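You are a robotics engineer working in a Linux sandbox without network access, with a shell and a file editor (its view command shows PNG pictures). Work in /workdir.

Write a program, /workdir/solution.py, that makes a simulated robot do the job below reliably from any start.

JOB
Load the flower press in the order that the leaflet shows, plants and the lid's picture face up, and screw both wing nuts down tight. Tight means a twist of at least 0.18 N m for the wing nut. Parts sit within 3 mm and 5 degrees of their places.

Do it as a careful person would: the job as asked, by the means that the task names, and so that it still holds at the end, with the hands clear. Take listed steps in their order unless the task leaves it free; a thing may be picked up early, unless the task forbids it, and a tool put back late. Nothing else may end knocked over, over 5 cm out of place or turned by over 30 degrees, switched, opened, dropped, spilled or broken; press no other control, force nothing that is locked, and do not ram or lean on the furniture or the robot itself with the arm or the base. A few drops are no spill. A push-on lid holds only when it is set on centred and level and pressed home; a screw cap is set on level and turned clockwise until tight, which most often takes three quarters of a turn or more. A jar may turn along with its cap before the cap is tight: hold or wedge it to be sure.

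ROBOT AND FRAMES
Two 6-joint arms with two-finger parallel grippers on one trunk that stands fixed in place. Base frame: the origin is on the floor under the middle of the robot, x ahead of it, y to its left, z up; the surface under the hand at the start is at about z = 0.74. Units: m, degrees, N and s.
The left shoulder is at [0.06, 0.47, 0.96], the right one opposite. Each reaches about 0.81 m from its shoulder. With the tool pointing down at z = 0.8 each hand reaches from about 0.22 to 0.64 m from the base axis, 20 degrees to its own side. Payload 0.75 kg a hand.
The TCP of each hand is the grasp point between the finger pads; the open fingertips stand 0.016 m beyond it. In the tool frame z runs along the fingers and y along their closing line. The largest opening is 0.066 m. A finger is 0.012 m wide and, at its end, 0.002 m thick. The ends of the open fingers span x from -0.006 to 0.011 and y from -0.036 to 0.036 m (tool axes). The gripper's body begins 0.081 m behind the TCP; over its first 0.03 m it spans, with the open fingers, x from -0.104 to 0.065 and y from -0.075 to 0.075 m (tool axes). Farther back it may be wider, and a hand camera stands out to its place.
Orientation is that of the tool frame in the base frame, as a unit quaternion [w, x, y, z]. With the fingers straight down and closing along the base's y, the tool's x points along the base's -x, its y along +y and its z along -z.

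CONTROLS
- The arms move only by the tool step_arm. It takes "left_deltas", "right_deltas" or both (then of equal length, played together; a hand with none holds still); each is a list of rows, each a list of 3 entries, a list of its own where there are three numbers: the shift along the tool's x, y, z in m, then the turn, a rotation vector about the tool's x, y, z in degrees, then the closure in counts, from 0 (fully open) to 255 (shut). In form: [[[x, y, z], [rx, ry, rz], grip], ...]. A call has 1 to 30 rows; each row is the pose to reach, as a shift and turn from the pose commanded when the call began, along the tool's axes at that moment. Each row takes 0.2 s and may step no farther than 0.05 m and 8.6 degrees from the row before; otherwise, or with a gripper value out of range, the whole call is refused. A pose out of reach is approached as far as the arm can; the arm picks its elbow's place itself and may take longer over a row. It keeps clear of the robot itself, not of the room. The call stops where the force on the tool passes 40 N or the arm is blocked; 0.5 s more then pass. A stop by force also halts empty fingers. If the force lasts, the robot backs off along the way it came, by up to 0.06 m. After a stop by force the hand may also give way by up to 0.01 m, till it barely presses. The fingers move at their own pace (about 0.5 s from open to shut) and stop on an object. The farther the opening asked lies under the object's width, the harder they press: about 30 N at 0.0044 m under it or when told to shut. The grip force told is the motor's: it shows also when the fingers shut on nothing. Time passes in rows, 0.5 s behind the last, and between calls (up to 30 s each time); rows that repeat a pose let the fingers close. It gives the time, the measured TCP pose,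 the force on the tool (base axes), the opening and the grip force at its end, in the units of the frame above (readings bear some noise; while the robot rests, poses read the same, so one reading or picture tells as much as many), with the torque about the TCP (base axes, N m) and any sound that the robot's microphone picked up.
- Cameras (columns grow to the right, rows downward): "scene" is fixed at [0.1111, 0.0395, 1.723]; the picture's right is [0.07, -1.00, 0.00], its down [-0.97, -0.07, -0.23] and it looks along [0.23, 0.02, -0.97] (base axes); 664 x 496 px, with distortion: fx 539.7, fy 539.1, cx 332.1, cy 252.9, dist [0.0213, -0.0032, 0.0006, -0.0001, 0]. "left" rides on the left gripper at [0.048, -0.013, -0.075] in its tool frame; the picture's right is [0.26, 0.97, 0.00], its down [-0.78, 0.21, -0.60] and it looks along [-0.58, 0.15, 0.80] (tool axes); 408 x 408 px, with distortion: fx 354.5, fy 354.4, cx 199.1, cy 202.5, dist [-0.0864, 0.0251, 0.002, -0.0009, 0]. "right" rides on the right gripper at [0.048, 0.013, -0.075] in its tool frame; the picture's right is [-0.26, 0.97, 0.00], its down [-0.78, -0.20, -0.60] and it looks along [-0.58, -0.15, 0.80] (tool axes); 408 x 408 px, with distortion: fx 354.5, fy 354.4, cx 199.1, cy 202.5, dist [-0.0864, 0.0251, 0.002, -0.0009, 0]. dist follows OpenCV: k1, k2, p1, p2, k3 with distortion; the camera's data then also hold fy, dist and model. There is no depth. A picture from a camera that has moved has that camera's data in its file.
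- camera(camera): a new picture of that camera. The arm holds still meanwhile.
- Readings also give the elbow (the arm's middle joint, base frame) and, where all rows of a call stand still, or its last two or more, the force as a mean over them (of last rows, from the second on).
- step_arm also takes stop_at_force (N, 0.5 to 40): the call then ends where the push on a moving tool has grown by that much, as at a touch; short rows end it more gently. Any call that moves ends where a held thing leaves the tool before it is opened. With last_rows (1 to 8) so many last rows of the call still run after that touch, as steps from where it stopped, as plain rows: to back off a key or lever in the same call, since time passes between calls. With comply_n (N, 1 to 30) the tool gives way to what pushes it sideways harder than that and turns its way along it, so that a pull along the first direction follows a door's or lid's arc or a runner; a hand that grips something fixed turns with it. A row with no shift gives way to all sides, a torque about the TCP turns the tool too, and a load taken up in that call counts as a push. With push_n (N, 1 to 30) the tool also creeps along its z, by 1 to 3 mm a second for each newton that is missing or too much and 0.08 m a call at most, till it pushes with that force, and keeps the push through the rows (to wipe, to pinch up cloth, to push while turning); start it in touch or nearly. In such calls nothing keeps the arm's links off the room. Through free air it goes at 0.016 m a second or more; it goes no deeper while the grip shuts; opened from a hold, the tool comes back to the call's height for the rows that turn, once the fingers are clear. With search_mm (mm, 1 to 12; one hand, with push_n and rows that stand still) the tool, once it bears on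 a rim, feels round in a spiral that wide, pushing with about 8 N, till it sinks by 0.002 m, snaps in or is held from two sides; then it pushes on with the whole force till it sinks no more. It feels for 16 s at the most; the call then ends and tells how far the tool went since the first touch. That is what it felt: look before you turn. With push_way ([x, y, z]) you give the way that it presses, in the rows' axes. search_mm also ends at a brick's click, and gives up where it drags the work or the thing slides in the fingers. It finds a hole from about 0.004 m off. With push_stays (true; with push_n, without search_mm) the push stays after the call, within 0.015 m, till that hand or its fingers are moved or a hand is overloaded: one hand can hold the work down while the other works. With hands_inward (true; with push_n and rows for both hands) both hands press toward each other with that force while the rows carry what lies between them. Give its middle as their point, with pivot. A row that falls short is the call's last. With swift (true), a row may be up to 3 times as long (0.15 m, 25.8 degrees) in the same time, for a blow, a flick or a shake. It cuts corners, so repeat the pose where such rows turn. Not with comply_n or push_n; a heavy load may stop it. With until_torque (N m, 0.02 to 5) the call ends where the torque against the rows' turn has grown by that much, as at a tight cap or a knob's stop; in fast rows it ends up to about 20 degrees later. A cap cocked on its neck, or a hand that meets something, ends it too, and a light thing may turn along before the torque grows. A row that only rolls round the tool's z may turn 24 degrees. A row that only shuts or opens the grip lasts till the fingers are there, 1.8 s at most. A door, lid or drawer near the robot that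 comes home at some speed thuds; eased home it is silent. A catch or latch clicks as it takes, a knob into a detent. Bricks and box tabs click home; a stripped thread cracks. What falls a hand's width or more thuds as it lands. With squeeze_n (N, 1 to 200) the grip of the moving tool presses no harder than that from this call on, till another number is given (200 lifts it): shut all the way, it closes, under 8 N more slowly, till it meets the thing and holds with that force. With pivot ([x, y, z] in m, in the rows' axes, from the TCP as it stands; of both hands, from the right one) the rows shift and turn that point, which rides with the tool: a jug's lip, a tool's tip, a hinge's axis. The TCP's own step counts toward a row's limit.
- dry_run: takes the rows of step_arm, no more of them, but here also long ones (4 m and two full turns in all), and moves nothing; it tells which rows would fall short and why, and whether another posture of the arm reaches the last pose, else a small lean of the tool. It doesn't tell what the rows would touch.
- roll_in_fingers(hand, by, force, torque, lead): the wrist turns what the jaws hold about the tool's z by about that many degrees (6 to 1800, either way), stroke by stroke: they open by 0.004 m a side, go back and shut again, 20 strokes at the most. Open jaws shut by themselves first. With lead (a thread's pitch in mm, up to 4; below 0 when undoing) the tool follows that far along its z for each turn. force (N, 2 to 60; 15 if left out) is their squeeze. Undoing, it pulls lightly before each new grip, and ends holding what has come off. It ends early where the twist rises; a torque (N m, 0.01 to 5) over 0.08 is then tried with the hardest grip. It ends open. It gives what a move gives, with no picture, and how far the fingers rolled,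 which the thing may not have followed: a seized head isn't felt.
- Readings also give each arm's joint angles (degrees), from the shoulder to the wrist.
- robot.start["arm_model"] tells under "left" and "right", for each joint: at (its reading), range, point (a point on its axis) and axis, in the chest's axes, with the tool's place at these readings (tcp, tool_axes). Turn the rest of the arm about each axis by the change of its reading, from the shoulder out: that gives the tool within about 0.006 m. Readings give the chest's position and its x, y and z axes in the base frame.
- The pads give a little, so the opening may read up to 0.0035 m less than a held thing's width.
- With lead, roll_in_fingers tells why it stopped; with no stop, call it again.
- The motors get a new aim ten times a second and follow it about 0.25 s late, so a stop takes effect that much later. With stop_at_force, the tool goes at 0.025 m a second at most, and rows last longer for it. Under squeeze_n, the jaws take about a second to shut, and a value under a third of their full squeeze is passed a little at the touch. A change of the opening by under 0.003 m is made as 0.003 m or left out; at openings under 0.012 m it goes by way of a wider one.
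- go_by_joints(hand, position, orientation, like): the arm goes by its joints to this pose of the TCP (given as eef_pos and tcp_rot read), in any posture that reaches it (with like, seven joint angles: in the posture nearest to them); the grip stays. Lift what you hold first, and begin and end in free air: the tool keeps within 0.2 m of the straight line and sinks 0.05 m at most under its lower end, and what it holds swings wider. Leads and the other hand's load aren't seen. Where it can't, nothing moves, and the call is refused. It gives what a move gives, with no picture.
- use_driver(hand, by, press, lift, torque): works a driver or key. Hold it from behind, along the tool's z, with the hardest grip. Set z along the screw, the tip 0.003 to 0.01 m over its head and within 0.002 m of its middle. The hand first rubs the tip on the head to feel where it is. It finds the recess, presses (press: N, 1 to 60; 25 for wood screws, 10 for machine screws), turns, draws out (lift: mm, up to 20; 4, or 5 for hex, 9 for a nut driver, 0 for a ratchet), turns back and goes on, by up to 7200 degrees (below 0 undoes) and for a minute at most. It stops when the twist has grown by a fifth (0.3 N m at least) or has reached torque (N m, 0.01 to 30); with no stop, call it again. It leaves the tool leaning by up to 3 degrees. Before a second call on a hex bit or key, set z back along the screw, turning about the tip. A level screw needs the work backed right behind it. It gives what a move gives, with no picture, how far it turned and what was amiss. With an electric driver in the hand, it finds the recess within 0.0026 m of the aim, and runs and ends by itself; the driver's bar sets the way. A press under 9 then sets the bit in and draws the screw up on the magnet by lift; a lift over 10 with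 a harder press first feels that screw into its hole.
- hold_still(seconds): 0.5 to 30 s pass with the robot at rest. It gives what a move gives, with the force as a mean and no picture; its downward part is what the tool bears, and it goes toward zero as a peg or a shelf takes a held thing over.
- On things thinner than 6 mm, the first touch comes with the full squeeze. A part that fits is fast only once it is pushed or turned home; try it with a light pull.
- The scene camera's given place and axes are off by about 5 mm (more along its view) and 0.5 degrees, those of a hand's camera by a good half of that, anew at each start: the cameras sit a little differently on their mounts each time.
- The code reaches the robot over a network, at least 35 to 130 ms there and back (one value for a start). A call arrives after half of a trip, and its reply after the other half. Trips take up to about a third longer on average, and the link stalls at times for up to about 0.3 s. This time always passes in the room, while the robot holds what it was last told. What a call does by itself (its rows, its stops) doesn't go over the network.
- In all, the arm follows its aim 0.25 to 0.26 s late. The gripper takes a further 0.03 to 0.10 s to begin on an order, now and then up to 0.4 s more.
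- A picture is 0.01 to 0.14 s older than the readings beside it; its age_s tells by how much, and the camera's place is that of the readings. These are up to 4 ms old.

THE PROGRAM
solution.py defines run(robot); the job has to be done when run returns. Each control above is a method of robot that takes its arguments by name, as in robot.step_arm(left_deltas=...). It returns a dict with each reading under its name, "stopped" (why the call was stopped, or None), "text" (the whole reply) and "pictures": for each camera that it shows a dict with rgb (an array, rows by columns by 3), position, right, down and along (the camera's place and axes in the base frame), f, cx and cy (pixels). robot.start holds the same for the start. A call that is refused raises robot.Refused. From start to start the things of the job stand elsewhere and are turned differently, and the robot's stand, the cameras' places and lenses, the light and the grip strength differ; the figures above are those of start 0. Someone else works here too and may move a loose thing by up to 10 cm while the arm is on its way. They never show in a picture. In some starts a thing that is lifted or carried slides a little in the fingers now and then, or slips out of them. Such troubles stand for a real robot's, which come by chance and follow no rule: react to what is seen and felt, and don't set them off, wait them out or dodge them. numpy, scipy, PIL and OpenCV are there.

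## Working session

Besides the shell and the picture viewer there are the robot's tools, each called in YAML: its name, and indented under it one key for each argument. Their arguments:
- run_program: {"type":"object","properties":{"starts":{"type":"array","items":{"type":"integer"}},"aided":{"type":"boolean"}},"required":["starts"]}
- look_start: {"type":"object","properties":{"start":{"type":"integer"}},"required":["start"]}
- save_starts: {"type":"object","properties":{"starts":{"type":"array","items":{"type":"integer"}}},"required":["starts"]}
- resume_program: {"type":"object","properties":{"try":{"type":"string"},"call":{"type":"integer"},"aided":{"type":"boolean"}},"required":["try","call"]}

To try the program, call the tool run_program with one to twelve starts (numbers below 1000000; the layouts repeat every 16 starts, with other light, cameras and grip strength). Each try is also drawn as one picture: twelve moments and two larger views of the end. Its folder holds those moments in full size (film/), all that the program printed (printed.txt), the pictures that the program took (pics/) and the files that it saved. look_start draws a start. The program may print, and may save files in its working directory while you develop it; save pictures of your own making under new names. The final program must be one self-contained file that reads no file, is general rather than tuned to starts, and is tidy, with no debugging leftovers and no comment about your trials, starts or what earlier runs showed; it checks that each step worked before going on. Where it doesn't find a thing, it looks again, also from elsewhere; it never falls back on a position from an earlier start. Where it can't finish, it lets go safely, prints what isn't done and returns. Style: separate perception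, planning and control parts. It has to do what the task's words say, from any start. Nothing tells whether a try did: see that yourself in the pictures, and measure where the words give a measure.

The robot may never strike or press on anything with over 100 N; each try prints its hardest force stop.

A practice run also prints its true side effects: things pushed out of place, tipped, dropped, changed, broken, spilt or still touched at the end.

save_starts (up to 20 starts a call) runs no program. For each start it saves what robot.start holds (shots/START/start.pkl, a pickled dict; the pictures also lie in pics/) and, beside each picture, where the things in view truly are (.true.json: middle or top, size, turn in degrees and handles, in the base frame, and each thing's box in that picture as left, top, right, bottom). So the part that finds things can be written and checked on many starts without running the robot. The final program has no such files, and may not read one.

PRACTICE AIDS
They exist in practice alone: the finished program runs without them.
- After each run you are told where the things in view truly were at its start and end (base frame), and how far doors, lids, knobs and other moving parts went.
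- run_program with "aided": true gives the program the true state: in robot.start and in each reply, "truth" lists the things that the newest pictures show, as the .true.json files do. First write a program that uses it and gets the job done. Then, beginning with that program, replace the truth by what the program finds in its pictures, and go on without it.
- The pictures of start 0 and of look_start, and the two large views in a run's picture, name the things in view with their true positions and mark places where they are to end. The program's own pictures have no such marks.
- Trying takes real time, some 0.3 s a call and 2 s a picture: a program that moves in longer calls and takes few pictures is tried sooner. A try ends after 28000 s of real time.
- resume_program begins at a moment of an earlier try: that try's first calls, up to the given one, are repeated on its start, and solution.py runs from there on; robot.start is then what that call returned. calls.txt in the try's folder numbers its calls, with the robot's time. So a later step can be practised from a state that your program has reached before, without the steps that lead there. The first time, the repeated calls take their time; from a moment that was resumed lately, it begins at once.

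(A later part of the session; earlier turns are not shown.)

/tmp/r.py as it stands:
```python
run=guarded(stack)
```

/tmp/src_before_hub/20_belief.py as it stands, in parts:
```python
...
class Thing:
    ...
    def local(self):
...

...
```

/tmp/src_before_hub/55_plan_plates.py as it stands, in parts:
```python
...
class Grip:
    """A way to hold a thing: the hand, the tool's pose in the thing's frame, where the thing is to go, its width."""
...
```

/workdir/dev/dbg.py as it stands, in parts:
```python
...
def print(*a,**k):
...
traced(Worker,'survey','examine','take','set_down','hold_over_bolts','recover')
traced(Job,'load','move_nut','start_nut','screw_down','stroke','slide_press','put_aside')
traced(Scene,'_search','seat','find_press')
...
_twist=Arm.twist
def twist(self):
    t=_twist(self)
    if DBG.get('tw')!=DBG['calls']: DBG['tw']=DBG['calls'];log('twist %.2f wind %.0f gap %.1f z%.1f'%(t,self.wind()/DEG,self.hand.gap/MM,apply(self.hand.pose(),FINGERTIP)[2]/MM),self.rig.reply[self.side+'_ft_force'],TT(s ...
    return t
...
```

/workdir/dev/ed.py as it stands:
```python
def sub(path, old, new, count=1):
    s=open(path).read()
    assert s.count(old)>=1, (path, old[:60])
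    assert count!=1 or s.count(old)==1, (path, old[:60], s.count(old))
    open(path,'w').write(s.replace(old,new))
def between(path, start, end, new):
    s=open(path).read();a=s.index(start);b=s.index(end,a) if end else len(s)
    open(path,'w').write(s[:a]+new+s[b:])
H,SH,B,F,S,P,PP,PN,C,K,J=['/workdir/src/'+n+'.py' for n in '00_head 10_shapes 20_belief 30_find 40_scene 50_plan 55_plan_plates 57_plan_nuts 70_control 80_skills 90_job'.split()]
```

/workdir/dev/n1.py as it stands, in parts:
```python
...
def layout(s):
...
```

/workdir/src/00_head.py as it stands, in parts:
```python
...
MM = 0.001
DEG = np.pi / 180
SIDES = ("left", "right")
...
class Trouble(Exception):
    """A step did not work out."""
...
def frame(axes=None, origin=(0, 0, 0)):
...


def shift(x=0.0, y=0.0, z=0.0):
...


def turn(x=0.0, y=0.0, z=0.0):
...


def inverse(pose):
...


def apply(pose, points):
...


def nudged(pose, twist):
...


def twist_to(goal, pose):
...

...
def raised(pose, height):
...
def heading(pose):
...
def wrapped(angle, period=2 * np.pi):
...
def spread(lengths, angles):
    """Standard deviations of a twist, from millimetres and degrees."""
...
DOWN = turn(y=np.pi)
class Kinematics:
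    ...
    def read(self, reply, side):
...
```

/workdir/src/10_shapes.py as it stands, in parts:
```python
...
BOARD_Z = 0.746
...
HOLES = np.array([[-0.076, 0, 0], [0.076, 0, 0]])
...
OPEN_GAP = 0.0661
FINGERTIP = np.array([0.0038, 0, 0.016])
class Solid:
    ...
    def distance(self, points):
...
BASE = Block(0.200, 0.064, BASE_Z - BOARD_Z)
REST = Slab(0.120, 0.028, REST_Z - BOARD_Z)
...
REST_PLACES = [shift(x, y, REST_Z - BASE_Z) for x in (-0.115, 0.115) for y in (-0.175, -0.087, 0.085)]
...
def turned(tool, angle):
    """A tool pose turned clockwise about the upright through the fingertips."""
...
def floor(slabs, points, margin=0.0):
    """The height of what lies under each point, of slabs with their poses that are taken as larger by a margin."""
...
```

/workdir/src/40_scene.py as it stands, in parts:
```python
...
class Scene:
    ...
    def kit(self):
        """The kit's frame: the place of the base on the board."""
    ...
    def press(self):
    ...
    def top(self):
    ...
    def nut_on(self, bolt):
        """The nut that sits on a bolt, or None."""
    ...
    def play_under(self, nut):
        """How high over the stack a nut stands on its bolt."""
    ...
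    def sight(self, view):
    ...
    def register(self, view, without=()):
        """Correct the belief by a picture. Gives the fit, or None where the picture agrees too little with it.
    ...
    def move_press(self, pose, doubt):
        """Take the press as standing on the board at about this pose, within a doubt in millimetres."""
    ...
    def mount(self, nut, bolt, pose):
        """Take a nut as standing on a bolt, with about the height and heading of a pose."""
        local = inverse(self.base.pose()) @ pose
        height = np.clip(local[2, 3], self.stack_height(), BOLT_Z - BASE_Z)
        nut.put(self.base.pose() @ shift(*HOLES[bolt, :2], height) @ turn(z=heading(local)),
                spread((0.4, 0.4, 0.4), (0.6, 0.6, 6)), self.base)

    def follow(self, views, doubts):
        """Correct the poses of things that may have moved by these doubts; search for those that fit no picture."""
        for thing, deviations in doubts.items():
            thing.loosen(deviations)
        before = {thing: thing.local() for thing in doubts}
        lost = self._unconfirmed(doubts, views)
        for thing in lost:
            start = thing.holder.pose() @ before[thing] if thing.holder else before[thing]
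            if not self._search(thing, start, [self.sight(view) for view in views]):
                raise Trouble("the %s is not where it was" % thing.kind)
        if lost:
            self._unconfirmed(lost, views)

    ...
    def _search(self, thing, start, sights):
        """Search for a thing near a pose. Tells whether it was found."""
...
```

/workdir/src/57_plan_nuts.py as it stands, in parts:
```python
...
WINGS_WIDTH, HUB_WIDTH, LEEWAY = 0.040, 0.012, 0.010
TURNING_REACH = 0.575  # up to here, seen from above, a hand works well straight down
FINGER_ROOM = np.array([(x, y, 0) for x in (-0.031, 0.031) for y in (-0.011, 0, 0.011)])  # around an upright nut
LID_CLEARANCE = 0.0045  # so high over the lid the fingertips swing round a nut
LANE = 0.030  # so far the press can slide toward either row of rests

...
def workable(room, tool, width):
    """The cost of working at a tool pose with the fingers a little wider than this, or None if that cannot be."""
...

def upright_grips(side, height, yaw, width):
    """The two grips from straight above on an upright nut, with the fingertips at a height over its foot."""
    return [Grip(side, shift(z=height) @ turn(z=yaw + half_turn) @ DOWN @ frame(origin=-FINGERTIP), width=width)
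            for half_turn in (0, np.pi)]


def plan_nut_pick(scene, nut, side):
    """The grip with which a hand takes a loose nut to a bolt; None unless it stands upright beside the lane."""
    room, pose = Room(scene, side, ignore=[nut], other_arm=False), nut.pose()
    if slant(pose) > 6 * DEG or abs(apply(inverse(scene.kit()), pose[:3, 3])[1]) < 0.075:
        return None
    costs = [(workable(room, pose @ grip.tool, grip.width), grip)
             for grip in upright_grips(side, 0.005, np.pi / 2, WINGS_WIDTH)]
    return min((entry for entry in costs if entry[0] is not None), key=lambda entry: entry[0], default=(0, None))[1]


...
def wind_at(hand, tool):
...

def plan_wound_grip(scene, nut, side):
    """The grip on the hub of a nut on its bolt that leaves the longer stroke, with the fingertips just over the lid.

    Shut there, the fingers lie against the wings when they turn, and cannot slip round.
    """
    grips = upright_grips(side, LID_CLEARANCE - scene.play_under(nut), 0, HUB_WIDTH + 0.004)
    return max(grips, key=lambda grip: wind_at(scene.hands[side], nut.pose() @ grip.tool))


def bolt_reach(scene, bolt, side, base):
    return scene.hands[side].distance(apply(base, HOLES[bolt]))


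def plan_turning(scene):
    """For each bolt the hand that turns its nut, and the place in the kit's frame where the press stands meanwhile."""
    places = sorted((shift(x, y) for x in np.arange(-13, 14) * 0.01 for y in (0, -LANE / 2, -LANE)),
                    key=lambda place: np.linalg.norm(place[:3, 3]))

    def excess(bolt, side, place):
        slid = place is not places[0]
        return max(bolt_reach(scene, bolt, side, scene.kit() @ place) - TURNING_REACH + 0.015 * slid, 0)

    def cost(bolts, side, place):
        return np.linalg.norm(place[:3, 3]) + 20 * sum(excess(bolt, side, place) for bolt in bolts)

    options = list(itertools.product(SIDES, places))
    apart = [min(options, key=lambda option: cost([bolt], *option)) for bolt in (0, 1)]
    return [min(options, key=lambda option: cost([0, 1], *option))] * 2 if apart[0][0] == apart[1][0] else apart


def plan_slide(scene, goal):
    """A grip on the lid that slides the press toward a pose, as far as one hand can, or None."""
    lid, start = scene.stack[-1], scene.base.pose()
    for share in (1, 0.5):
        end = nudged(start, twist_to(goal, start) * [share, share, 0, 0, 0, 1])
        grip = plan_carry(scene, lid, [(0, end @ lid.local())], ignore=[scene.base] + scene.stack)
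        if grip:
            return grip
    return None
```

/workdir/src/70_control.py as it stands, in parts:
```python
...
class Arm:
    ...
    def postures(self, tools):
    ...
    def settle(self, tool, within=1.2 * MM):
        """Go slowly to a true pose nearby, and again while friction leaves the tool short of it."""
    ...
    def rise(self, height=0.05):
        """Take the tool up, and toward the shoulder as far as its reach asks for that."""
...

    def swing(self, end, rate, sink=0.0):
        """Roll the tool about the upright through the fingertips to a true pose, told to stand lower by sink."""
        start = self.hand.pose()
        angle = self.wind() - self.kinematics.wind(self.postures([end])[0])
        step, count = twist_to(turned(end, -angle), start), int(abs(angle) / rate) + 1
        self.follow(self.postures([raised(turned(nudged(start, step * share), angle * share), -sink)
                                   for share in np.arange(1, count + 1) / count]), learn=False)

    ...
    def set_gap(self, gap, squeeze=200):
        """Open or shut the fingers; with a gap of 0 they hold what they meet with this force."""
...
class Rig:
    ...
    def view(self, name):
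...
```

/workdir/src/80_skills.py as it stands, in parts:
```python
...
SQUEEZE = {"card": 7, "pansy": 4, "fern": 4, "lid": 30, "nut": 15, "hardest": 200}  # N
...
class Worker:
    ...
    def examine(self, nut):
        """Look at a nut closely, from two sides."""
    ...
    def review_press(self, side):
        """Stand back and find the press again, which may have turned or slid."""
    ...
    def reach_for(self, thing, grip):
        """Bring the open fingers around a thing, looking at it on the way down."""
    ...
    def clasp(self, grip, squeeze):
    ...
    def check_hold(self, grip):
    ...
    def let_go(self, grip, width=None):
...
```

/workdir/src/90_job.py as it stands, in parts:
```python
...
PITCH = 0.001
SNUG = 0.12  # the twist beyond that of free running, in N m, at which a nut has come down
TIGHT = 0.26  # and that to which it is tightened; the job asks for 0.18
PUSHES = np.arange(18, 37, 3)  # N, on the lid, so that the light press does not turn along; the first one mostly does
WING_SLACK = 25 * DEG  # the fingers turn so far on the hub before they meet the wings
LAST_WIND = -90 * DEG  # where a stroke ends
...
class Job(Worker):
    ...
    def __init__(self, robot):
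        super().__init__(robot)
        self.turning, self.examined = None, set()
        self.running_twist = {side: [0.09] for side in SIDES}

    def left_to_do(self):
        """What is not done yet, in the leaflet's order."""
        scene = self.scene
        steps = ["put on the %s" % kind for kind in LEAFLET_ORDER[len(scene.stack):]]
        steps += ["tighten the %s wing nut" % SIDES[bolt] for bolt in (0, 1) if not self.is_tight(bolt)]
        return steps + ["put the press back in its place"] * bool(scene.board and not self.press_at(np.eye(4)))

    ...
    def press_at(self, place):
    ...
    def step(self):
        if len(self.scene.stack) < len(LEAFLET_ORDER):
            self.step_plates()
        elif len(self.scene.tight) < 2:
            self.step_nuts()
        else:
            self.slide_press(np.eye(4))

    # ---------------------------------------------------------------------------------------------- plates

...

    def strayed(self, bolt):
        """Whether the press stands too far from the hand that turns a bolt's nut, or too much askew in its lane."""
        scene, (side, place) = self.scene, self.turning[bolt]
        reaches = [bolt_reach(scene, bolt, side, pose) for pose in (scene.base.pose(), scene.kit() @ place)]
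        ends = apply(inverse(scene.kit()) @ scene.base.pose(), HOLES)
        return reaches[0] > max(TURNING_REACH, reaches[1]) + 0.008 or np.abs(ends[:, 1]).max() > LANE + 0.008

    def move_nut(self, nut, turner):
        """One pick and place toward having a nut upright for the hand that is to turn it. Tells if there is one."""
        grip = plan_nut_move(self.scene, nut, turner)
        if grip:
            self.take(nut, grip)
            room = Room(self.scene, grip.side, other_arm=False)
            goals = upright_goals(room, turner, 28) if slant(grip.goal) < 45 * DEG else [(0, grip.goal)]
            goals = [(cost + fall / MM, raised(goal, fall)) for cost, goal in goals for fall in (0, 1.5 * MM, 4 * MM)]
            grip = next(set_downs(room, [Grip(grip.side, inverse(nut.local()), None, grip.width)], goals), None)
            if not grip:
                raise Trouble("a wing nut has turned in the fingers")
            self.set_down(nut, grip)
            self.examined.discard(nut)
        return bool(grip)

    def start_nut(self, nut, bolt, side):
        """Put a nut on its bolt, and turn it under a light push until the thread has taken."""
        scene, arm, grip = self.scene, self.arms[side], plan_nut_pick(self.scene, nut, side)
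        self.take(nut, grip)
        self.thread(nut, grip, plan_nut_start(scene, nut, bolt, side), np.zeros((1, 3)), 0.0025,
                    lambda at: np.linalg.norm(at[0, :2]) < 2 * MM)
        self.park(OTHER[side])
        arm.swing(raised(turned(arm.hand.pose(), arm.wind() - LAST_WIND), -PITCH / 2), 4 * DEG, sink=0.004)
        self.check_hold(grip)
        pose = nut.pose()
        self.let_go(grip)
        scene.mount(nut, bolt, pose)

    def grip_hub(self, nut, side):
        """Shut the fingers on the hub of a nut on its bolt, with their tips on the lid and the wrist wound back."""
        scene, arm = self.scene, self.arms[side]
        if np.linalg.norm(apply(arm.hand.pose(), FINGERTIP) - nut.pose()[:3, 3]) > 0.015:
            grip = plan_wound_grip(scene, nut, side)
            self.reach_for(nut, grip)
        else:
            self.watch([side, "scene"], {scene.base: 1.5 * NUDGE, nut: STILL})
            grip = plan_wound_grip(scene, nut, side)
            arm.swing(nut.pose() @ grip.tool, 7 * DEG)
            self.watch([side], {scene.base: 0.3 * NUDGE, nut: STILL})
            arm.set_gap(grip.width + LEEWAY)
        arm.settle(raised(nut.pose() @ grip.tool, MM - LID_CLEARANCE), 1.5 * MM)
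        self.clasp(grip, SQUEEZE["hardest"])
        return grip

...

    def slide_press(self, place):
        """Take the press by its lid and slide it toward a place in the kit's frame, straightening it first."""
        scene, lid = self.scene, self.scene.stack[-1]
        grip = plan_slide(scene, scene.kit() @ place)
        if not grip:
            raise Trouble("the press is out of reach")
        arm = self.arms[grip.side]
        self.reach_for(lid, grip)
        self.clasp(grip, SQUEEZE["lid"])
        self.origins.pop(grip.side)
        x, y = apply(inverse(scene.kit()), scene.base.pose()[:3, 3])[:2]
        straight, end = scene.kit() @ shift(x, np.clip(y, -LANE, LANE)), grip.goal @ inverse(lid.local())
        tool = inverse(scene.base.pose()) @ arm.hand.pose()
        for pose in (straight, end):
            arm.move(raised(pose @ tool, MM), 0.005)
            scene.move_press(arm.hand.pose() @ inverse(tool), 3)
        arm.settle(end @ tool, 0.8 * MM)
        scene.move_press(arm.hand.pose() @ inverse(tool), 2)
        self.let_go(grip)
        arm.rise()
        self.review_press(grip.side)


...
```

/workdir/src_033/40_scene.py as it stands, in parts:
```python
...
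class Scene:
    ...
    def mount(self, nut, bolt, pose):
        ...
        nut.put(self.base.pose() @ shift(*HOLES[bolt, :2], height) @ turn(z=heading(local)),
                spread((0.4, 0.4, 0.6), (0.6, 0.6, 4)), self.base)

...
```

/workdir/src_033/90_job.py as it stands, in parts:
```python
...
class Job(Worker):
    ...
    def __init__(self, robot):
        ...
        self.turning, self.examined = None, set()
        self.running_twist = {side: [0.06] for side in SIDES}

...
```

```bash
cd /workdir; cat > /tmp/e3.py <<'EOF'
exec(open('/workdir/dev/ed.py').read())
between(C,'    def swing(','    def twist(','''    def swing(self, end, rate, sink=0.0, **options):
        """Roll the tool about the upright through the fingertips to a true pose, told to stand lower by sink."""
        start = self.hand.pose()
        angle = self.wind() - self.kinematics.wind(self.postures([end])[0])
        step, count = twist_to(turned(end, -angle), start), int(abs(angle) / rate) + 1
        shares = np.r_[np.arange(1, count + 1) / count, 1]
        self.follow(self.postures([raised(turned(nudged(start, step * share), angle * share), -sink)
                                   for share in shares]), learn=False, **options)

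''')
sub(PN,'''LID_CLEARANCE = 0.0045  # so high over the lid the fingertips swing round a nut
''','')
between(PN,'def upright_grips(','def plan_nut_pick(','''def upright_grips(side, yaw, width):
    """The two grips from straight above on an upright nut, with the fingertips well clear of what it stands on."""
    return [Grip(side, shift(z=0.0055) @ turn(z=yaw + half_turn) @ DOWN @ frame(origin=-FINGERTIP), width=width)
            for half_turn in (0, np.pi)]


''')
sub(PN,'''    costs = [(workable(room, pose @ grip.tool, grip.width), grip)
             for grip in upright_grips(side, 0.005, np.pi / 2, WINGS_WIDTH)]''',
'''    costs = [(workable(room, pose @ grip.tool, grip.width), grip) for grip in upright_grips(side, 90 * DEG, WINGS_WIDTH)]''')
between(PN,'def plan_wound_grip(','def plan_slide(','''def plan_wound_grip(scene, nut, side):
    """The grip on the hub of a nut on its bolt that leaves the wrist the longer stroke.

    The fingers stand ahead of the wings and close to them, so that they cannot slip round.
    """
    grips = upright_grips(side, -22 * DEG, HUB_WIDTH + 0.004)
    return max(grips, key=lambda grip: wind_at(scene.hands[side], nut.pose() @ grip.tool))


def bolt_reach(scene, bolt, side, base):
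    return scene.hands[side].distance(apply(base, HOLES[bolt]))


def swung(base, bolt, angle):
    """A pose of the press, turned clockwise about a bolt."""
    return base @ frame(origin=HOLES[bolt]) @ turn(z=-angle) @ frame(origin=-HOLES[bolt])


def free_turn(scene, bolt, base, slack=0.0):
    """How far the press turns along with a nut before a rest stops it, if it may stand off along the lane by a slack."""
    rests = [(REST, scene.kit() @ place) for place in REST_PLACES]
    lever = BASE.points[np.linalg.norm(BASE.points - HOLES[bolt], axis=1) > 0.07]
    angles = np.arange(0, 60, 2) * DEG
    points = np.vstack([apply(swung(base, bolt, angle), lever) for angle in angles])
    stopped = [floor(rests, points + aside * scene.kit()[:3, 0]).reshape(len(angles), -1).max(1) > BOARD_Z
               for aside in (-slack, 0, slack)]
    return max(angles[np.r_[stops[:-1], True]][0] for stops in stopped)


def plan_turning(scene):
    """For each bolt the hand that turns its nut, and the place in the kit's frame where the press stands meanwhile.

    The press is too light to stay put under a tight nut, so it has to stand where a rest soon wedges it.
    """
    places = sorted((shift(x, y) for x in np.arange(-14, 15) * 0.01 for y in (0, -LANE / 2, -LANE)),
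                    key=lambda place: np.linalg.norm(place[:3, 3]))

    @functools.lru_cache(None)
    def flaw(bolt, side, number):
        base = scene.kit() @ places[number]
        excess = max(bolt_reach(scene, bolt, side, base) - TURNING_REACH + 0.015 * bool(number), 0)
        return 20 * excess + max(free_turn(scene, bolt, base, 0.012) - 26 * DEG, 0) / 2

    def best(bolts):
        side, number = min(itertools.product(SIDES, range(len(places))), key=lambda option: (
            np.linalg.norm(places[option[1]][:3, 3]) + sum(flaw(bolt, *option) for bolt in bolts)))
        return side, places[number]

    apart = [best([0]), best([1])]
    return [best([0, 1])] * 2 if apart[0][0] == apart[1][0] else apart


''')
sub(S,'''    def follow(self, views, doubts):''','''    def drag_press(self, nut, bolt, pose):
        """Take a nut as standing on a bolt at a pose, and the press as having gone there with it."""
        self.move_press(shift(*(pose[:3, 3] - apply(self.base.pose(), HOLES[bolt]))[:2]) @ self.base.pose(), 1)
        self.mount(nut, bolt, pose)

    def follow_nut(self, nut, bolt, view):
        """Find a nut that is being screwed down. How far the press has turned under it is left open."""
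        height = nut.pose()[2, 3]
        if not self._search(nut, nut.pose(), [self.sight(view)]):
            raise Trouble("the nut is not where it was")
        self.register(view, without=[thing for thing in self.press() if thing is not nut])
        self.drag_press(nut, bolt, raised(nut.pose(), height - nut.pose()[2, 3]))

    def follow(self, views, doubts):''')
sub(S,"spread((0.4, 0.4, 0.4), (0.6, 0.6, 6)), self.base)","spread((0.4, 0.4, 0.6), (0.6, 0.6, 4)), self.base)")
between(J,'SNUG = ','AWKWARD','''SNUG = 0.12  # the twist beyond that of free running, in N m, at which a nut has come down
TIGHT = 0.27  # and that to which it is tightened; the job asks for 0.18
LAST_WIND = -90 * DEG  # where a stroke ends
''')
sub(J,"{side: [0.09] for side in SIDES}","{side: [0.06] for side in SIDES}")
sub(J,'''        self.turning, self.examined = None, set()''','''        self.turning, self.examined, self.checked = None, set(), False''')
sub(J,'''        return steps + ["put the press back in its place"] * bool(scene.board and not self.press_at(np.eye(4)))''',
'''        steps += ["put the press back in its place"] * bool(scene.board and not self.press_at(np.eye(4)))
        return steps + ["check that the wing nuts hold"] * (not self.checked)''')
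sub(J,'''        else:
            self.slide_press(np.eye(4))
''','''        elif not self.press_at(np.eye(4)):
            self.slide_press(np.eye(4))
        else:
            self.check_nuts()
''')
between(J,'    def strayed(','    def move_nut(','''    def strayed(self, bolt):
        """Whether the press stands too far from the hand that turns a bolt's nut, askew, or where no rest wedges it."""
        scene, (side, place) = self.scene, self.turning[bolt]
        now, planned = scene.base.pose(), scene.kit() @ place
        return (bolt_reach(scene, bolt, side, now) > max(TURNING_REACH, bolt_reach(scene, bolt, side, planned)) + 0.008
                or free_turn(scene, bolt, now, 0.007) > max(26 * DEG, free_turn(scene, bolt, planned, 0.012)) + 4 * DEG
                or abs(wrapped(heading(now) - heading(planned))) > 7 * DEG)

''')
sub(J,'''        scene.mount(nut, bolt, pose)

    def grip_hub''','''        scene.drag_press(nut, bolt, pose)

    def grip_hub''')
between(J,'    def grip_hub(','    def slide_press(','''    def grip_hub(self, nut, bolt, side):
        """Shut the fingers on the hub of a nut on its bolt, with the wrist wound back."""
        arm, grip = self.arms[side], plan_wound_grip(self.scene, nut, side)
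        if np.linalg.norm(apply(arm.hand.pose(), FINGERTIP) - nut.pose()[:3, 3]) > 0.015:
            self.reach_for(nut, grip)
        else:
            arm.swing(nut.pose() @ grip.tool, 7 * DEG)
            self.scene.follow_nut(nut, bolt, self.rig.view(side))
            error = twist_to(nut.pose() @ grip.tool, arm.hand.pose())
            if np.linalg.norm(error[:3]) > 1.5 * MM or abs(error[5]) > 6 * DEG:
                arm.settle(nut.pose() @ grip.tool, 1.5 * MM)
        self.clasp(grip, SQUEEZE["hardest"])
        return grip

    def screw_down(self, bolt, side):
        """Turn a nut down stroke by stroke until it is tight, each stroke bringing the bolt back to where it stood."""
        scene, arm, nut = self.scene, self.arms[side], self.scene.nut_on(bolt)
        home, tight = nut.pose()[:2, 3], False
        for _ in range(18):
            grip = self.grip_hub(nut, bolt, side)
            height = max(nut.pose()[2, 3] - PITCH / 2, scene.top().pose()[2, 3])
            tight = self.stroke(side, shift(*home, height) @ turn(z=heading(nut.pose())) @ grip.tool)
            self.check_hold(grip)
            pose = arm.hand.pose() @ inverse(grip.tool)
            pose[2, 3] = height
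            self.let_go(grip, WINGS_WIDTH)
            scene.drag_press(nut, bolt, pose)
            if tight:
                break
        arm.rise()
        arm.set_gap(OPEN_GAP)
        scene.move_press(swung(scene.base.pose(), bolt, free_turn(scene, bolt, scene.base.pose())), 3)
        self.review_press(side)
        scene.mount(nut, bolt, pose)
        if not tight:
            raise Trouble("the nut does not get tight")
        scene.tight.append(nut)

    def stroke(self, side, tool):
        """Turn the held nut as far as the wrist goes, about the upright of a tool pose. Tells whether it is tight.

        Once the nut resists, the turn goes on by small steps: first the press turns along, then a rest stops it.
        """
        arm, running = self.arms[side], self.running_twist[side]

        def wound(wind):
            return turned(tool, wind_at(arm.hand, tool) - wind)

        try:
            arm.swing(wound(LAST_WIND), 3.5 * DEG, sink=MM, until_torque=SNUG)
            if arm.twist() < np.median(running) + SNUG:
                running.append(arm.twist())
                return False
        except Stopped:
            pass
        wind, twists = arm.wind(), [0.0]
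        while len(twists) < 20 and wind > -150 * DEG:
            wind -= 1.5 * DEG if twists[-1] > SNUG else 3 * DEG
            arm.swing(wound(wind), 4 * DEG, sink=MM)
            twists.append(arm.twist() - np.median(running))
            if min(twists[-2:]) > 0.8 * TIGHT and np.mean(twists[-2:]) > TIGHT:
                return True
        return False

    def check_nuts(self):
        """Look whether both nuts are down on the lid, and still stand as they were tightened."""
        scene = self.scene
        for nut in list(scene.tight):
            was = heading(nut.local())
            scene.tight.remove(nut)
            self.examine(nut)
            if nut.holder is not scene.base or scene.play_under(nut) > 3 * MM:
                raise Trouble("a wing nut binds before it is down")
            if abs(wrapped(heading(nut.local()) - was, np.pi)) < 18 * DEG:
                scene.tight.append(nut)
        self.checked = len(scene.tight) == 2

''')
EOF
python3 /tmp/e3.py; sed -i "s/'stroke','slide_press'/'stroke','slide_press','check_nuts'/" dev/dbg.py
cat > /tmp/t1.py <<'EOF'
exec(open('/workdir/dev/n1.py').read().split("if __name__")[0])
for s in range(16):
    sc,T=layout(s);t0=time.time();pl=plan_turning(sc)
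    print(s,[(side,(p[:2,3]/MM).round(),'r%.0f'%(bolt_reach(sc,b,side,sc.kit()@p)/MM),'f%.0f/%.0f'%(free_turn(sc,b,sc.kit()@p)/DEG,free_turn(sc,b,sc.kit()@p,.012)/DEG)) for b,(side,p) in enumerate(pl)],'%.1fs'%(time.time()-t0))
EOF
export OMP_NUM_THREADS=1; python3 /tmp/t1.py
```

```text
0 [('left', array([-30., -15.]), 'r460', 'f10/22'), ('left', array([-30., -15.]), 'r560', 'f20/20')] 1.0s
1 [('left', array([-20., -30.]), 'r469', 'f4/4'), ('left', array([-20., -30.]), 'r557', 'f26/26')] 0.9s
2 [('left', array([0., 0.]), 'r560', 'f16/16'), ('right', array([100., -15.]), 'r554', 'f24/26')] 1.0s
3 [('left', array([-30., -15.]), 'r460', 'f10/22'), ('left', array([-30., -15.]), 'r560', 'f20/20')] 1.0s
4 [('left', array([-30., -30.]), 'r558', 'f4/12'), ('right', array([140., -30.]), 'r558', 'f26/26')] 1.0s
5 [('left', array([0., 0.]), 'r462', 'f16/16'), ('left', array([0., 0.]), 'r556', 'f14/14')] 1.0s
6 [('left', array([0., 0.]), 'r484', 'f16/16'), ('left', array([0., 0.]), 'r561', 'f14/14')] 1.0s
7 [('left', array([-70., -30.]), 'r469', 'f8/8'), ('left', array([-70., -30.]), 'r557', 'f26/26')] 0.9s
8 [('left', array([-60., -30.]), 'r467', 'f8/10'), ('left', array([-60., -30.]), 'r556', 'f26/26')] 1.0s
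9 [('left', array([0., 0.]), 'r559', 'f16/16'), ('right', array([100., -15.]), 'r554', 'f24/26')] 1.0s
10 [('left', array([-30., -15.]), 'r460', 'f10/22'), ('left', array([-30., -15.]), 'r560', 'f20/20')] 1.0s
11 [('left', array([0., 0.]), 'r559', 'f16/16'), ('right', array([100., -15.]), 'r554', 'f24/26')] 0.9s
12 [('left', array([-90., -30.]), 'r470', 'f6/8'), ('left', array([-90., -30.]), 'r560', 'f26/26')] 0.9s
13 [('left', array([0., 0.]), 'r559', 'f16/16'), ('right', array([100., -15.]), 'r554', 'f24/26')] 0.9s
14 [('left', array([0., 0.]), 'r438', 'f16/16'), ('left', array([0., 0.]), 'r522', 'f14/14')] 0.9s
15 [('left', array([-30., -30.]), 'r491', 'f4/12'), ('left', array([-30., -30.]), 'r559', 'f26/26')] 0.9s
```

```bash
cd /workdir; ls; ls runs | tail -20; wc -l src/*; cat dev/build.sh; cat dev/r.py
```

```text
dev
pics
runs
shots
solution.py
src
src_033
start0
view
033_start5
033_start6
033_start8
034_start2
034_start4
035_start4
036_start4
037_start2
037_start4
038_start1
038_start2
038_start4
039_start2
040_start17
040_start18
040_start20
040_start24
041_start24
042_start24
043_start24
   214 src/00_head.py
   274 src/10_shapes.py
   367 src/20_belief.py
   202 src/30_find.py
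   322 src/40_scene.py
   138 src/50_plan.py
   111 src/55_plan_plates.py
   263 src/57_plan_nuts.py
   201 src/70_control.py
   216 src/80_skills.py
   289 src/90_job.py
  2597 total
#!/bin/bash
# usage: build.sh [extra dev files...]
cd /workdir; cat src/*.py "$@" > solution.py; python3 -c "import ast;ast.parse(open('/workdir/solution.py').read())" && wc -l solution.py
resume_from('/workdir/runs/040_start24/s0717.pkl')
```

```bash
cd /workdir; cat src/90_job.py
```

```text
# ======================================================================================================
# The job
# ======================================================================================================

PITCH = 0.001
SNUG = 0.12  # the twist beyond that of free running, in N m, at which a nut has come down
TIGHT = 0.27  # and that to which it is tightened; the job asks for 0.18
LAST_WIND = -90 * DEG  # where a stroke ends
AWKWARD = 4.5  # the cost of a grip from which on a hand-over by way of a lay-by is considered
PATIENCE = 6  # so many mishaps in a row are borne


class Job(Worker):
    """Loads the press and closes it, one checked step at a time."""

    def __init__(self, robot):
        super().__init__(robot)
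        self.turning, self.examined, self.checked = None, set(), False
        self.running_twist = {side: [0.06] for side in SIDES}

    def left_to_do(self):
        """What is not done yet, in the leaflet's order."""
        scene = self.scene
        steps = ["put on the %s" % kind for kind in LEAFLET_ORDER[len(scene.stack):]]
        steps += ["tighten the %s wing nut" % SIDES[bolt] for bolt in (0, 1) if not self.is_tight(bolt)]
        steps += ["put the press back in its place"] * bool(scene.board and not self.press_at(np.eye(4)))
        return steps + ["check that the wing nuts hold"] * (not self.checked)

    def is_tight(self, bolt):
        return bool(self.scene.tight) and self.scene.nut_on(bolt) in self.scene.tight

    def press_at(self, place):
        off = inverse(self.scene.kit() @ place) @ self.scene.base.pose()
        return np.linalg.norm(off[:2, 3]) < 1.6 * MM and abs(heading(off)) < 1.5 * DEG

    def work(self):
        """Go on until all is done. After a mishap: let go, look around afresh, and carry on from there."""
        mishaps = []
        while mishaps[-PATIENCE:] != [self.left_to_do()] * PATIENCE:
            try:
                self.examined.clear()
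                self.survey(scatter=0.04 * bool(mishaps))
                for _ in range(40):
                    if not self.left_to_do():
                        return
                    self.step()
                raise Trouble("the work does not get on")
            except Trouble as trouble:
                print("Trying again, as", trouble)
                mishaps.append(self.left_to_do())
                self.recover()

    def step(self):
        if len(self.scene.stack) < len(LEAFLET_ORDER):
            self.step_plates()
        elif len(self.scene.tight) < 2:
            self.step_nuts()
        elif not self.press_at(np.eye(4)):
            self.slide_press(np.eye(4))
        else:
            self.check_nuts()

    # ---------------------------------------------------------------------------------------------- plates

    def step_plates(self):
        """Load the next plate, or clear the way for it, or move it to where it is easier to load from."""
        scene, kind = self.scene, LEAFLET_ORDER[len(self.scene.stack)]
        on_press = intruders(scene, BASE, scene.top().pose())
        if on_press and on_press[-1].kind == kind and scene.seat(on_press[-1]):
            return None
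        plates = [plate for plate in on_press or scene.loose(kind) if plate.kind == kind]
        free = [plate for plate in plates if not intruders(scene, plate.shape, plate.pose())]
        grips = {plate: plan_load(scene, plate) for plate in free}
        costs = {plate: grip.cost if grip else UNLOADABLE for plate, grip in grips.items()}
        plate = min(free, key=costs.get, default=None)
        if plate and costs[plate] > AWKWARD and self.put_aside(plate, costs[plate]):
            return self.survey()
        if plate and grips[plate]:
            return self.load(grips[plate], plate)
        in_the_way = [thing for plate in plates for thing in intruders(scene, plate.shape, plate.pose(), 0.015)]
        askew = [plate for plate in scene.loose(*PLATES) if not on_rest(scene, plate)]
        for thing in on_press + in_the_way + sorted(askew, key=lambda plate: -plate.pose()[2, 3]):
            if self.put_aside(thing):
                return self.survey()
        raise Trouble("the %s is %s" % (kind, "out of reach" if plates else "not to be seen"))

    def put_aside(self, thing, limit=np.inf):
        """Move a thing to a free place. Tells whether there is a way to do so that costs less than a limit."""
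        if thing.kind == "nut":
            self.examine(thing)
            return self.move_nut(thing, SIDES[0])
        grip = None if intruders(self.scene, thing.shape, thing.pose()) else plan_put_aside(self.scene, thing)
        if not grip or grip.cost >= limit:
            return False
        self.take(thing, grip)
        self.set_down(thing, grip)
        return True

    def load(self, grip, plate):
        """Thread a plate onto the bolts and leave it on the stack."""
        scene, arm, cameras = self.scene, self.arms[grip.side], [OTHER[grip.side], grip.side]
        seat, fall = inverse(scene.base.pose()) @ grip.goal, BOLT_Z - BASE_Z - scene.stack_height()
        self.take(plate, grip)
        offsets = self.thread(plate, grip, raised(seat, fall), HOLES, 0.004,
                              lambda at: at[:, 2].max() < -1.2 * MM and np.abs(at[:, :2]).max() < 2.2 * MM)
        room_for_fingers = max(-apply(grip.tool, FINGERTIP)[2] - plate.shape.thickness + 0.003, 0.002)
        arm.slide(min(room_for_fingers - fall - offsets[:, 2].mean(), 0) * UP, 0.003)
        self.let_go(grip)
        plate.put(scene.base.pose() @ seat, SEATED, scene.base)
        arm.rise()
        self.watch(cameras, {plate: STILL, scene.base: NUDGE})
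        if not scene.seat(plate):
            raise Trouble("the %s does not lie flat on the stack" % plate.kind)

    # ------------------------------------------------------------------------------------------------ nuts

    def step_nuts(self):
        """Stand the loose nuts up for their bolts; then put the next one on and screw it down."""
        scene = self.scene
        self.turning = self.turning or plan_turning(scene)
        for nut in scene.loose("nut"):
            if nut not in self.examined:
                self.examined.add(nut)
                return self.examine(nut)
        bare = [bolt for bolt in (0, 1) if not scene.nut_on(bolt)]
        if len(scene.loose("nut")) < len(bare):
            raise Trouble("a wing nut is not to be seen")
        nuts = dict(zip(bare, match_nuts(scene, [self.turning[bolt][0] for bolt in bare])))
        for bolt, nut in nuts.items():
            if not plan_nut_pick(scene, nut, self.turning[bolt][0]):
                if not self.move_nut(nut, self.turning[bolt][0]):
                    raise Trouble("a wing nut is out of reach")
                return None
        bolt = next(bolt for bolt in sorted((0, 1), key=lambda bolt: bolt in bare) if not self.is_tight(bolt))
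        side, place = self.turning[bolt]
        if self.strayed(bolt):
            return self.slide_press(place)
        if bolt in bare:
            self.start_nut(nuts[bolt], bolt, side)
        return self.screw_down(bolt, side)

    def strayed(self, bolt):
        """Whether the press stands too far from the hand that turns a bolt's nut, askew, or where no rest wedges it."""
        scene, (side, place) = self.scene, self.turning[bolt]
        now, planned = scene.base.pose(), scene.kit() @ place
        return (bolt_reach(scene, bolt, side, now) > max(TURNING_REACH, bolt_reach(scene, bolt, side, planned)) + 0.008
                or free_turn(scene, bolt, now, 0.007) > max(26 * DEG, free_turn(scene, bolt, planned, 0.012)) + 4 * DEG
                or abs(wrapped(heading(now) - heading(planned))) > 7 * DEG)

    def move_nut(self, nut, turner):
        """One pick and place toward having a nut upright for the hand that is to turn it. Tells if there is one."""
        grip = plan_nut_move(self.scene, nut, turner)
        if grip:
            self.take(nut, grip)
            room = Room(self.scene, grip.side, other_arm=False)
            goals = upright_goals(room, turner, 28) if slant(grip.goal) < 45 * DEG else [(0, grip.goal)]
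            goals = [(cost + fall / MM, raised(goal, fall)) for cost, goal in goals for fall in (0, 1.5 * MM, 4 * MM)]
            grip = next(set_downs(room, [Grip(grip.side, inverse(nut.local()), None, grip.width)], goals), None)
            if not grip:
                raise Trouble("a wing nut has turned in the fingers")
            self.set_down(nut, grip)
            self.examined.discard(nut)
        return bool(grip)

    def start_nut(self, nut, bolt, side):
        """Put a nut on its bolt, and turn it under a light push until the thread has taken."""
        scene, arm, grip = self.scene, self.arms[side], plan_nut_pick(self.scene, nut, side)
        self.take(nut, grip)
        self.thread(nut, grip, plan_nut_start(scene, nut, bolt, side), np.zeros((1, 3)), 0.0025,
                    lambda at: np.linalg.norm(at[0, :2]) < 2 * MM)
        self.park(OTHER[side])
        arm.swing(raised(turned(arm.hand.pose(), arm.wind() - LAST_WIND), -PITCH / 2), 4 * DEG, sink=0.004)
        self.check_hold(grip)
        pose = nut.pose()
        self.let_go(grip)
        scene.drag_press(nut, bolt, pose)

    def grip_hub(self, nut, bolt, side):
        """Shut the fingers on the hub of a nut on its bolt, with the wrist wound back."""
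        arm, grip = self.arms[side], plan_wound_grip(self.scene, nut, side)
        if np.linalg.norm(apply(arm.hand.pose(), FINGERTIP) - nut.pose()[:3, 3]) > 0.015:
            self.reach_for(nut, grip)
        else:
            arm.swing(nut.pose() @ grip.tool, 7 * DEG)
            self.scene.follow_nut(nut, bolt, self.rig.view(side))
            error = twist_to(nut.pose() @ grip.tool, arm.hand.pose())
            if np.linalg.norm(error[:3]) > 1.5 * MM or abs(error[5]) > 6 * DEG:
                arm.settle(nut.pose() @ grip.tool, 1.5 * MM)
        self.clasp(grip, SQUEEZE["hardest"])
        return grip

    def screw_down(self, bolt, side):
        """Turn a nut down stroke by stroke until it is tight, each stroke bringing the bolt back to where it stood."""
        scene, arm, nut = self.scene, self.arms[side], self.scene.nut_on(bolt)
        home, tight = nut.pose()[:2, 3], False
        for _ in range(18):
            grip = self.grip_hub(nut, bolt, side)
            height = max(nut.pose()[2, 3] - PITCH / 2, scene.top().pose()[2, 3])
            tight = self.stroke(side, shift(*home, height) @ turn(z=heading(nut.pose())) @ grip.tool)
            self.check_hold(grip)
            pose = arm.hand.pose() @ inverse(grip.tool)
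            pose[2, 3] = height
            self.let_go(grip, WINGS_WIDTH)
            scene.drag_press(nut, bolt, pose)
            if tight:
                break
        arm.rise()
        arm.set_gap(OPEN_GAP)
        scene.move_press(swung(scene.base.pose(), bolt, free_turn(scene, bolt, scene.base.pose())), 3)
        self.review_press(side)
        scene.mount(nut, bolt, pose)
        if not tight:
            raise Trouble("the nut does not get tight")
        scene.tight.append(nut)

    def stroke(self, side, tool):
        """Turn the held nut as far as the wrist goes, about the upright of a tool pose. Tells whether it is tight.

        Once the nut resists, the turn goes on by small steps: first the press turns along, then a rest stops it.
        """
        arm, running = self.arms[side], self.running_twist[side]

        def wound(wind):
            return turned(tool, wind_at(arm.hand, tool) - wind)

        try:
            arm.swing(wound(LAST_WIND), 3.5 * DEG, sink=MM, until_torque=SNUG)
            if arm.twist() < np.median(running) + SNUG:
                running.append(arm.twist())
                return False
        except Stopped:
            pass
        wind, twists = arm.wind(), [0.0]
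        while len(twists) < 20 and wind > -150 * DEG:
            wind -= 1.5 * DEG if twists[-1] > SNUG else 3 * DEG
            arm.swing(wound(wind), 4 * DEG, sink=MM)
            twists.append(arm.twist() - np.median(running))
            if min(twists[-2:]) > 0.8 * TIGHT and np.mean(twists[-2:]) > TIGHT:
                return True
        return False

    def check_nuts(self):
        """Look whether both nuts are down on the lid, and still stand as they were tightened."""
        scene = self.scene
        for nut in list(scene.tight):
            was = heading(nut.local())
            scene.tight.remove(nut)
            self.examine(nut)
            if nut.holder is not scene.base or scene.play_under(nut) > 3 * MM:
                raise Trouble("a wing nut binds before it is down")
            if abs(wrapped(heading(nut.local()) - was, np.pi)) < 18 * DEG:
                scene.tight.append(nut)
        self.checked = len(scene.tight) == 2

    def slide_press(self, place):
        """Take the press by its lid and slide it toward a place in the kit's frame, straightening it first."""
        scene, lid = self.scene, self.scene.stack[-1]
        grip = plan_slide(scene, scene.kit() @ place)
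        if not grip:
            raise Trouble("the press is out of reach")
        arm = self.arms[grip.side]
        self.reach_for(lid, grip)
        self.clasp(grip, SQUEEZE["lid"])
        self.origins.pop(grip.side)
        x, y = apply(inverse(scene.kit()), scene.base.pose()[:3, 3])[:2]
        straight, end = scene.kit() @ shift(x, np.clip(y, -LANE, LANE)), grip.goal @ inverse(lid.local())
        tool = inverse(scene.base.pose()) @ arm.hand.pose()
        for pose in (straight, end):
            arm.move(raised(pose @ tool, MM), 0.005)
            scene.move_press(arm.hand.pose() @ inverse(tool), 3)
        arm.settle(end @ tool, 0.8 * MM)
        scene.move_press(arm.hand.pose() @ inverse(tool), 2)
        self.let_go(grip)
        arm.rise()
        self.review_press(grip.side)


def run(robot):
    job = Job(robot)
    job.work()
    for side in SIDES:
        try:
            job.park(side)
        except Trouble as trouble:
            print("While clearing the hands:", trouble)
    left = job.left_to_do()
    print("Not done: %s." % "; ".join(left) if left else "The press is loaded and both wing nuts are tight.")
```

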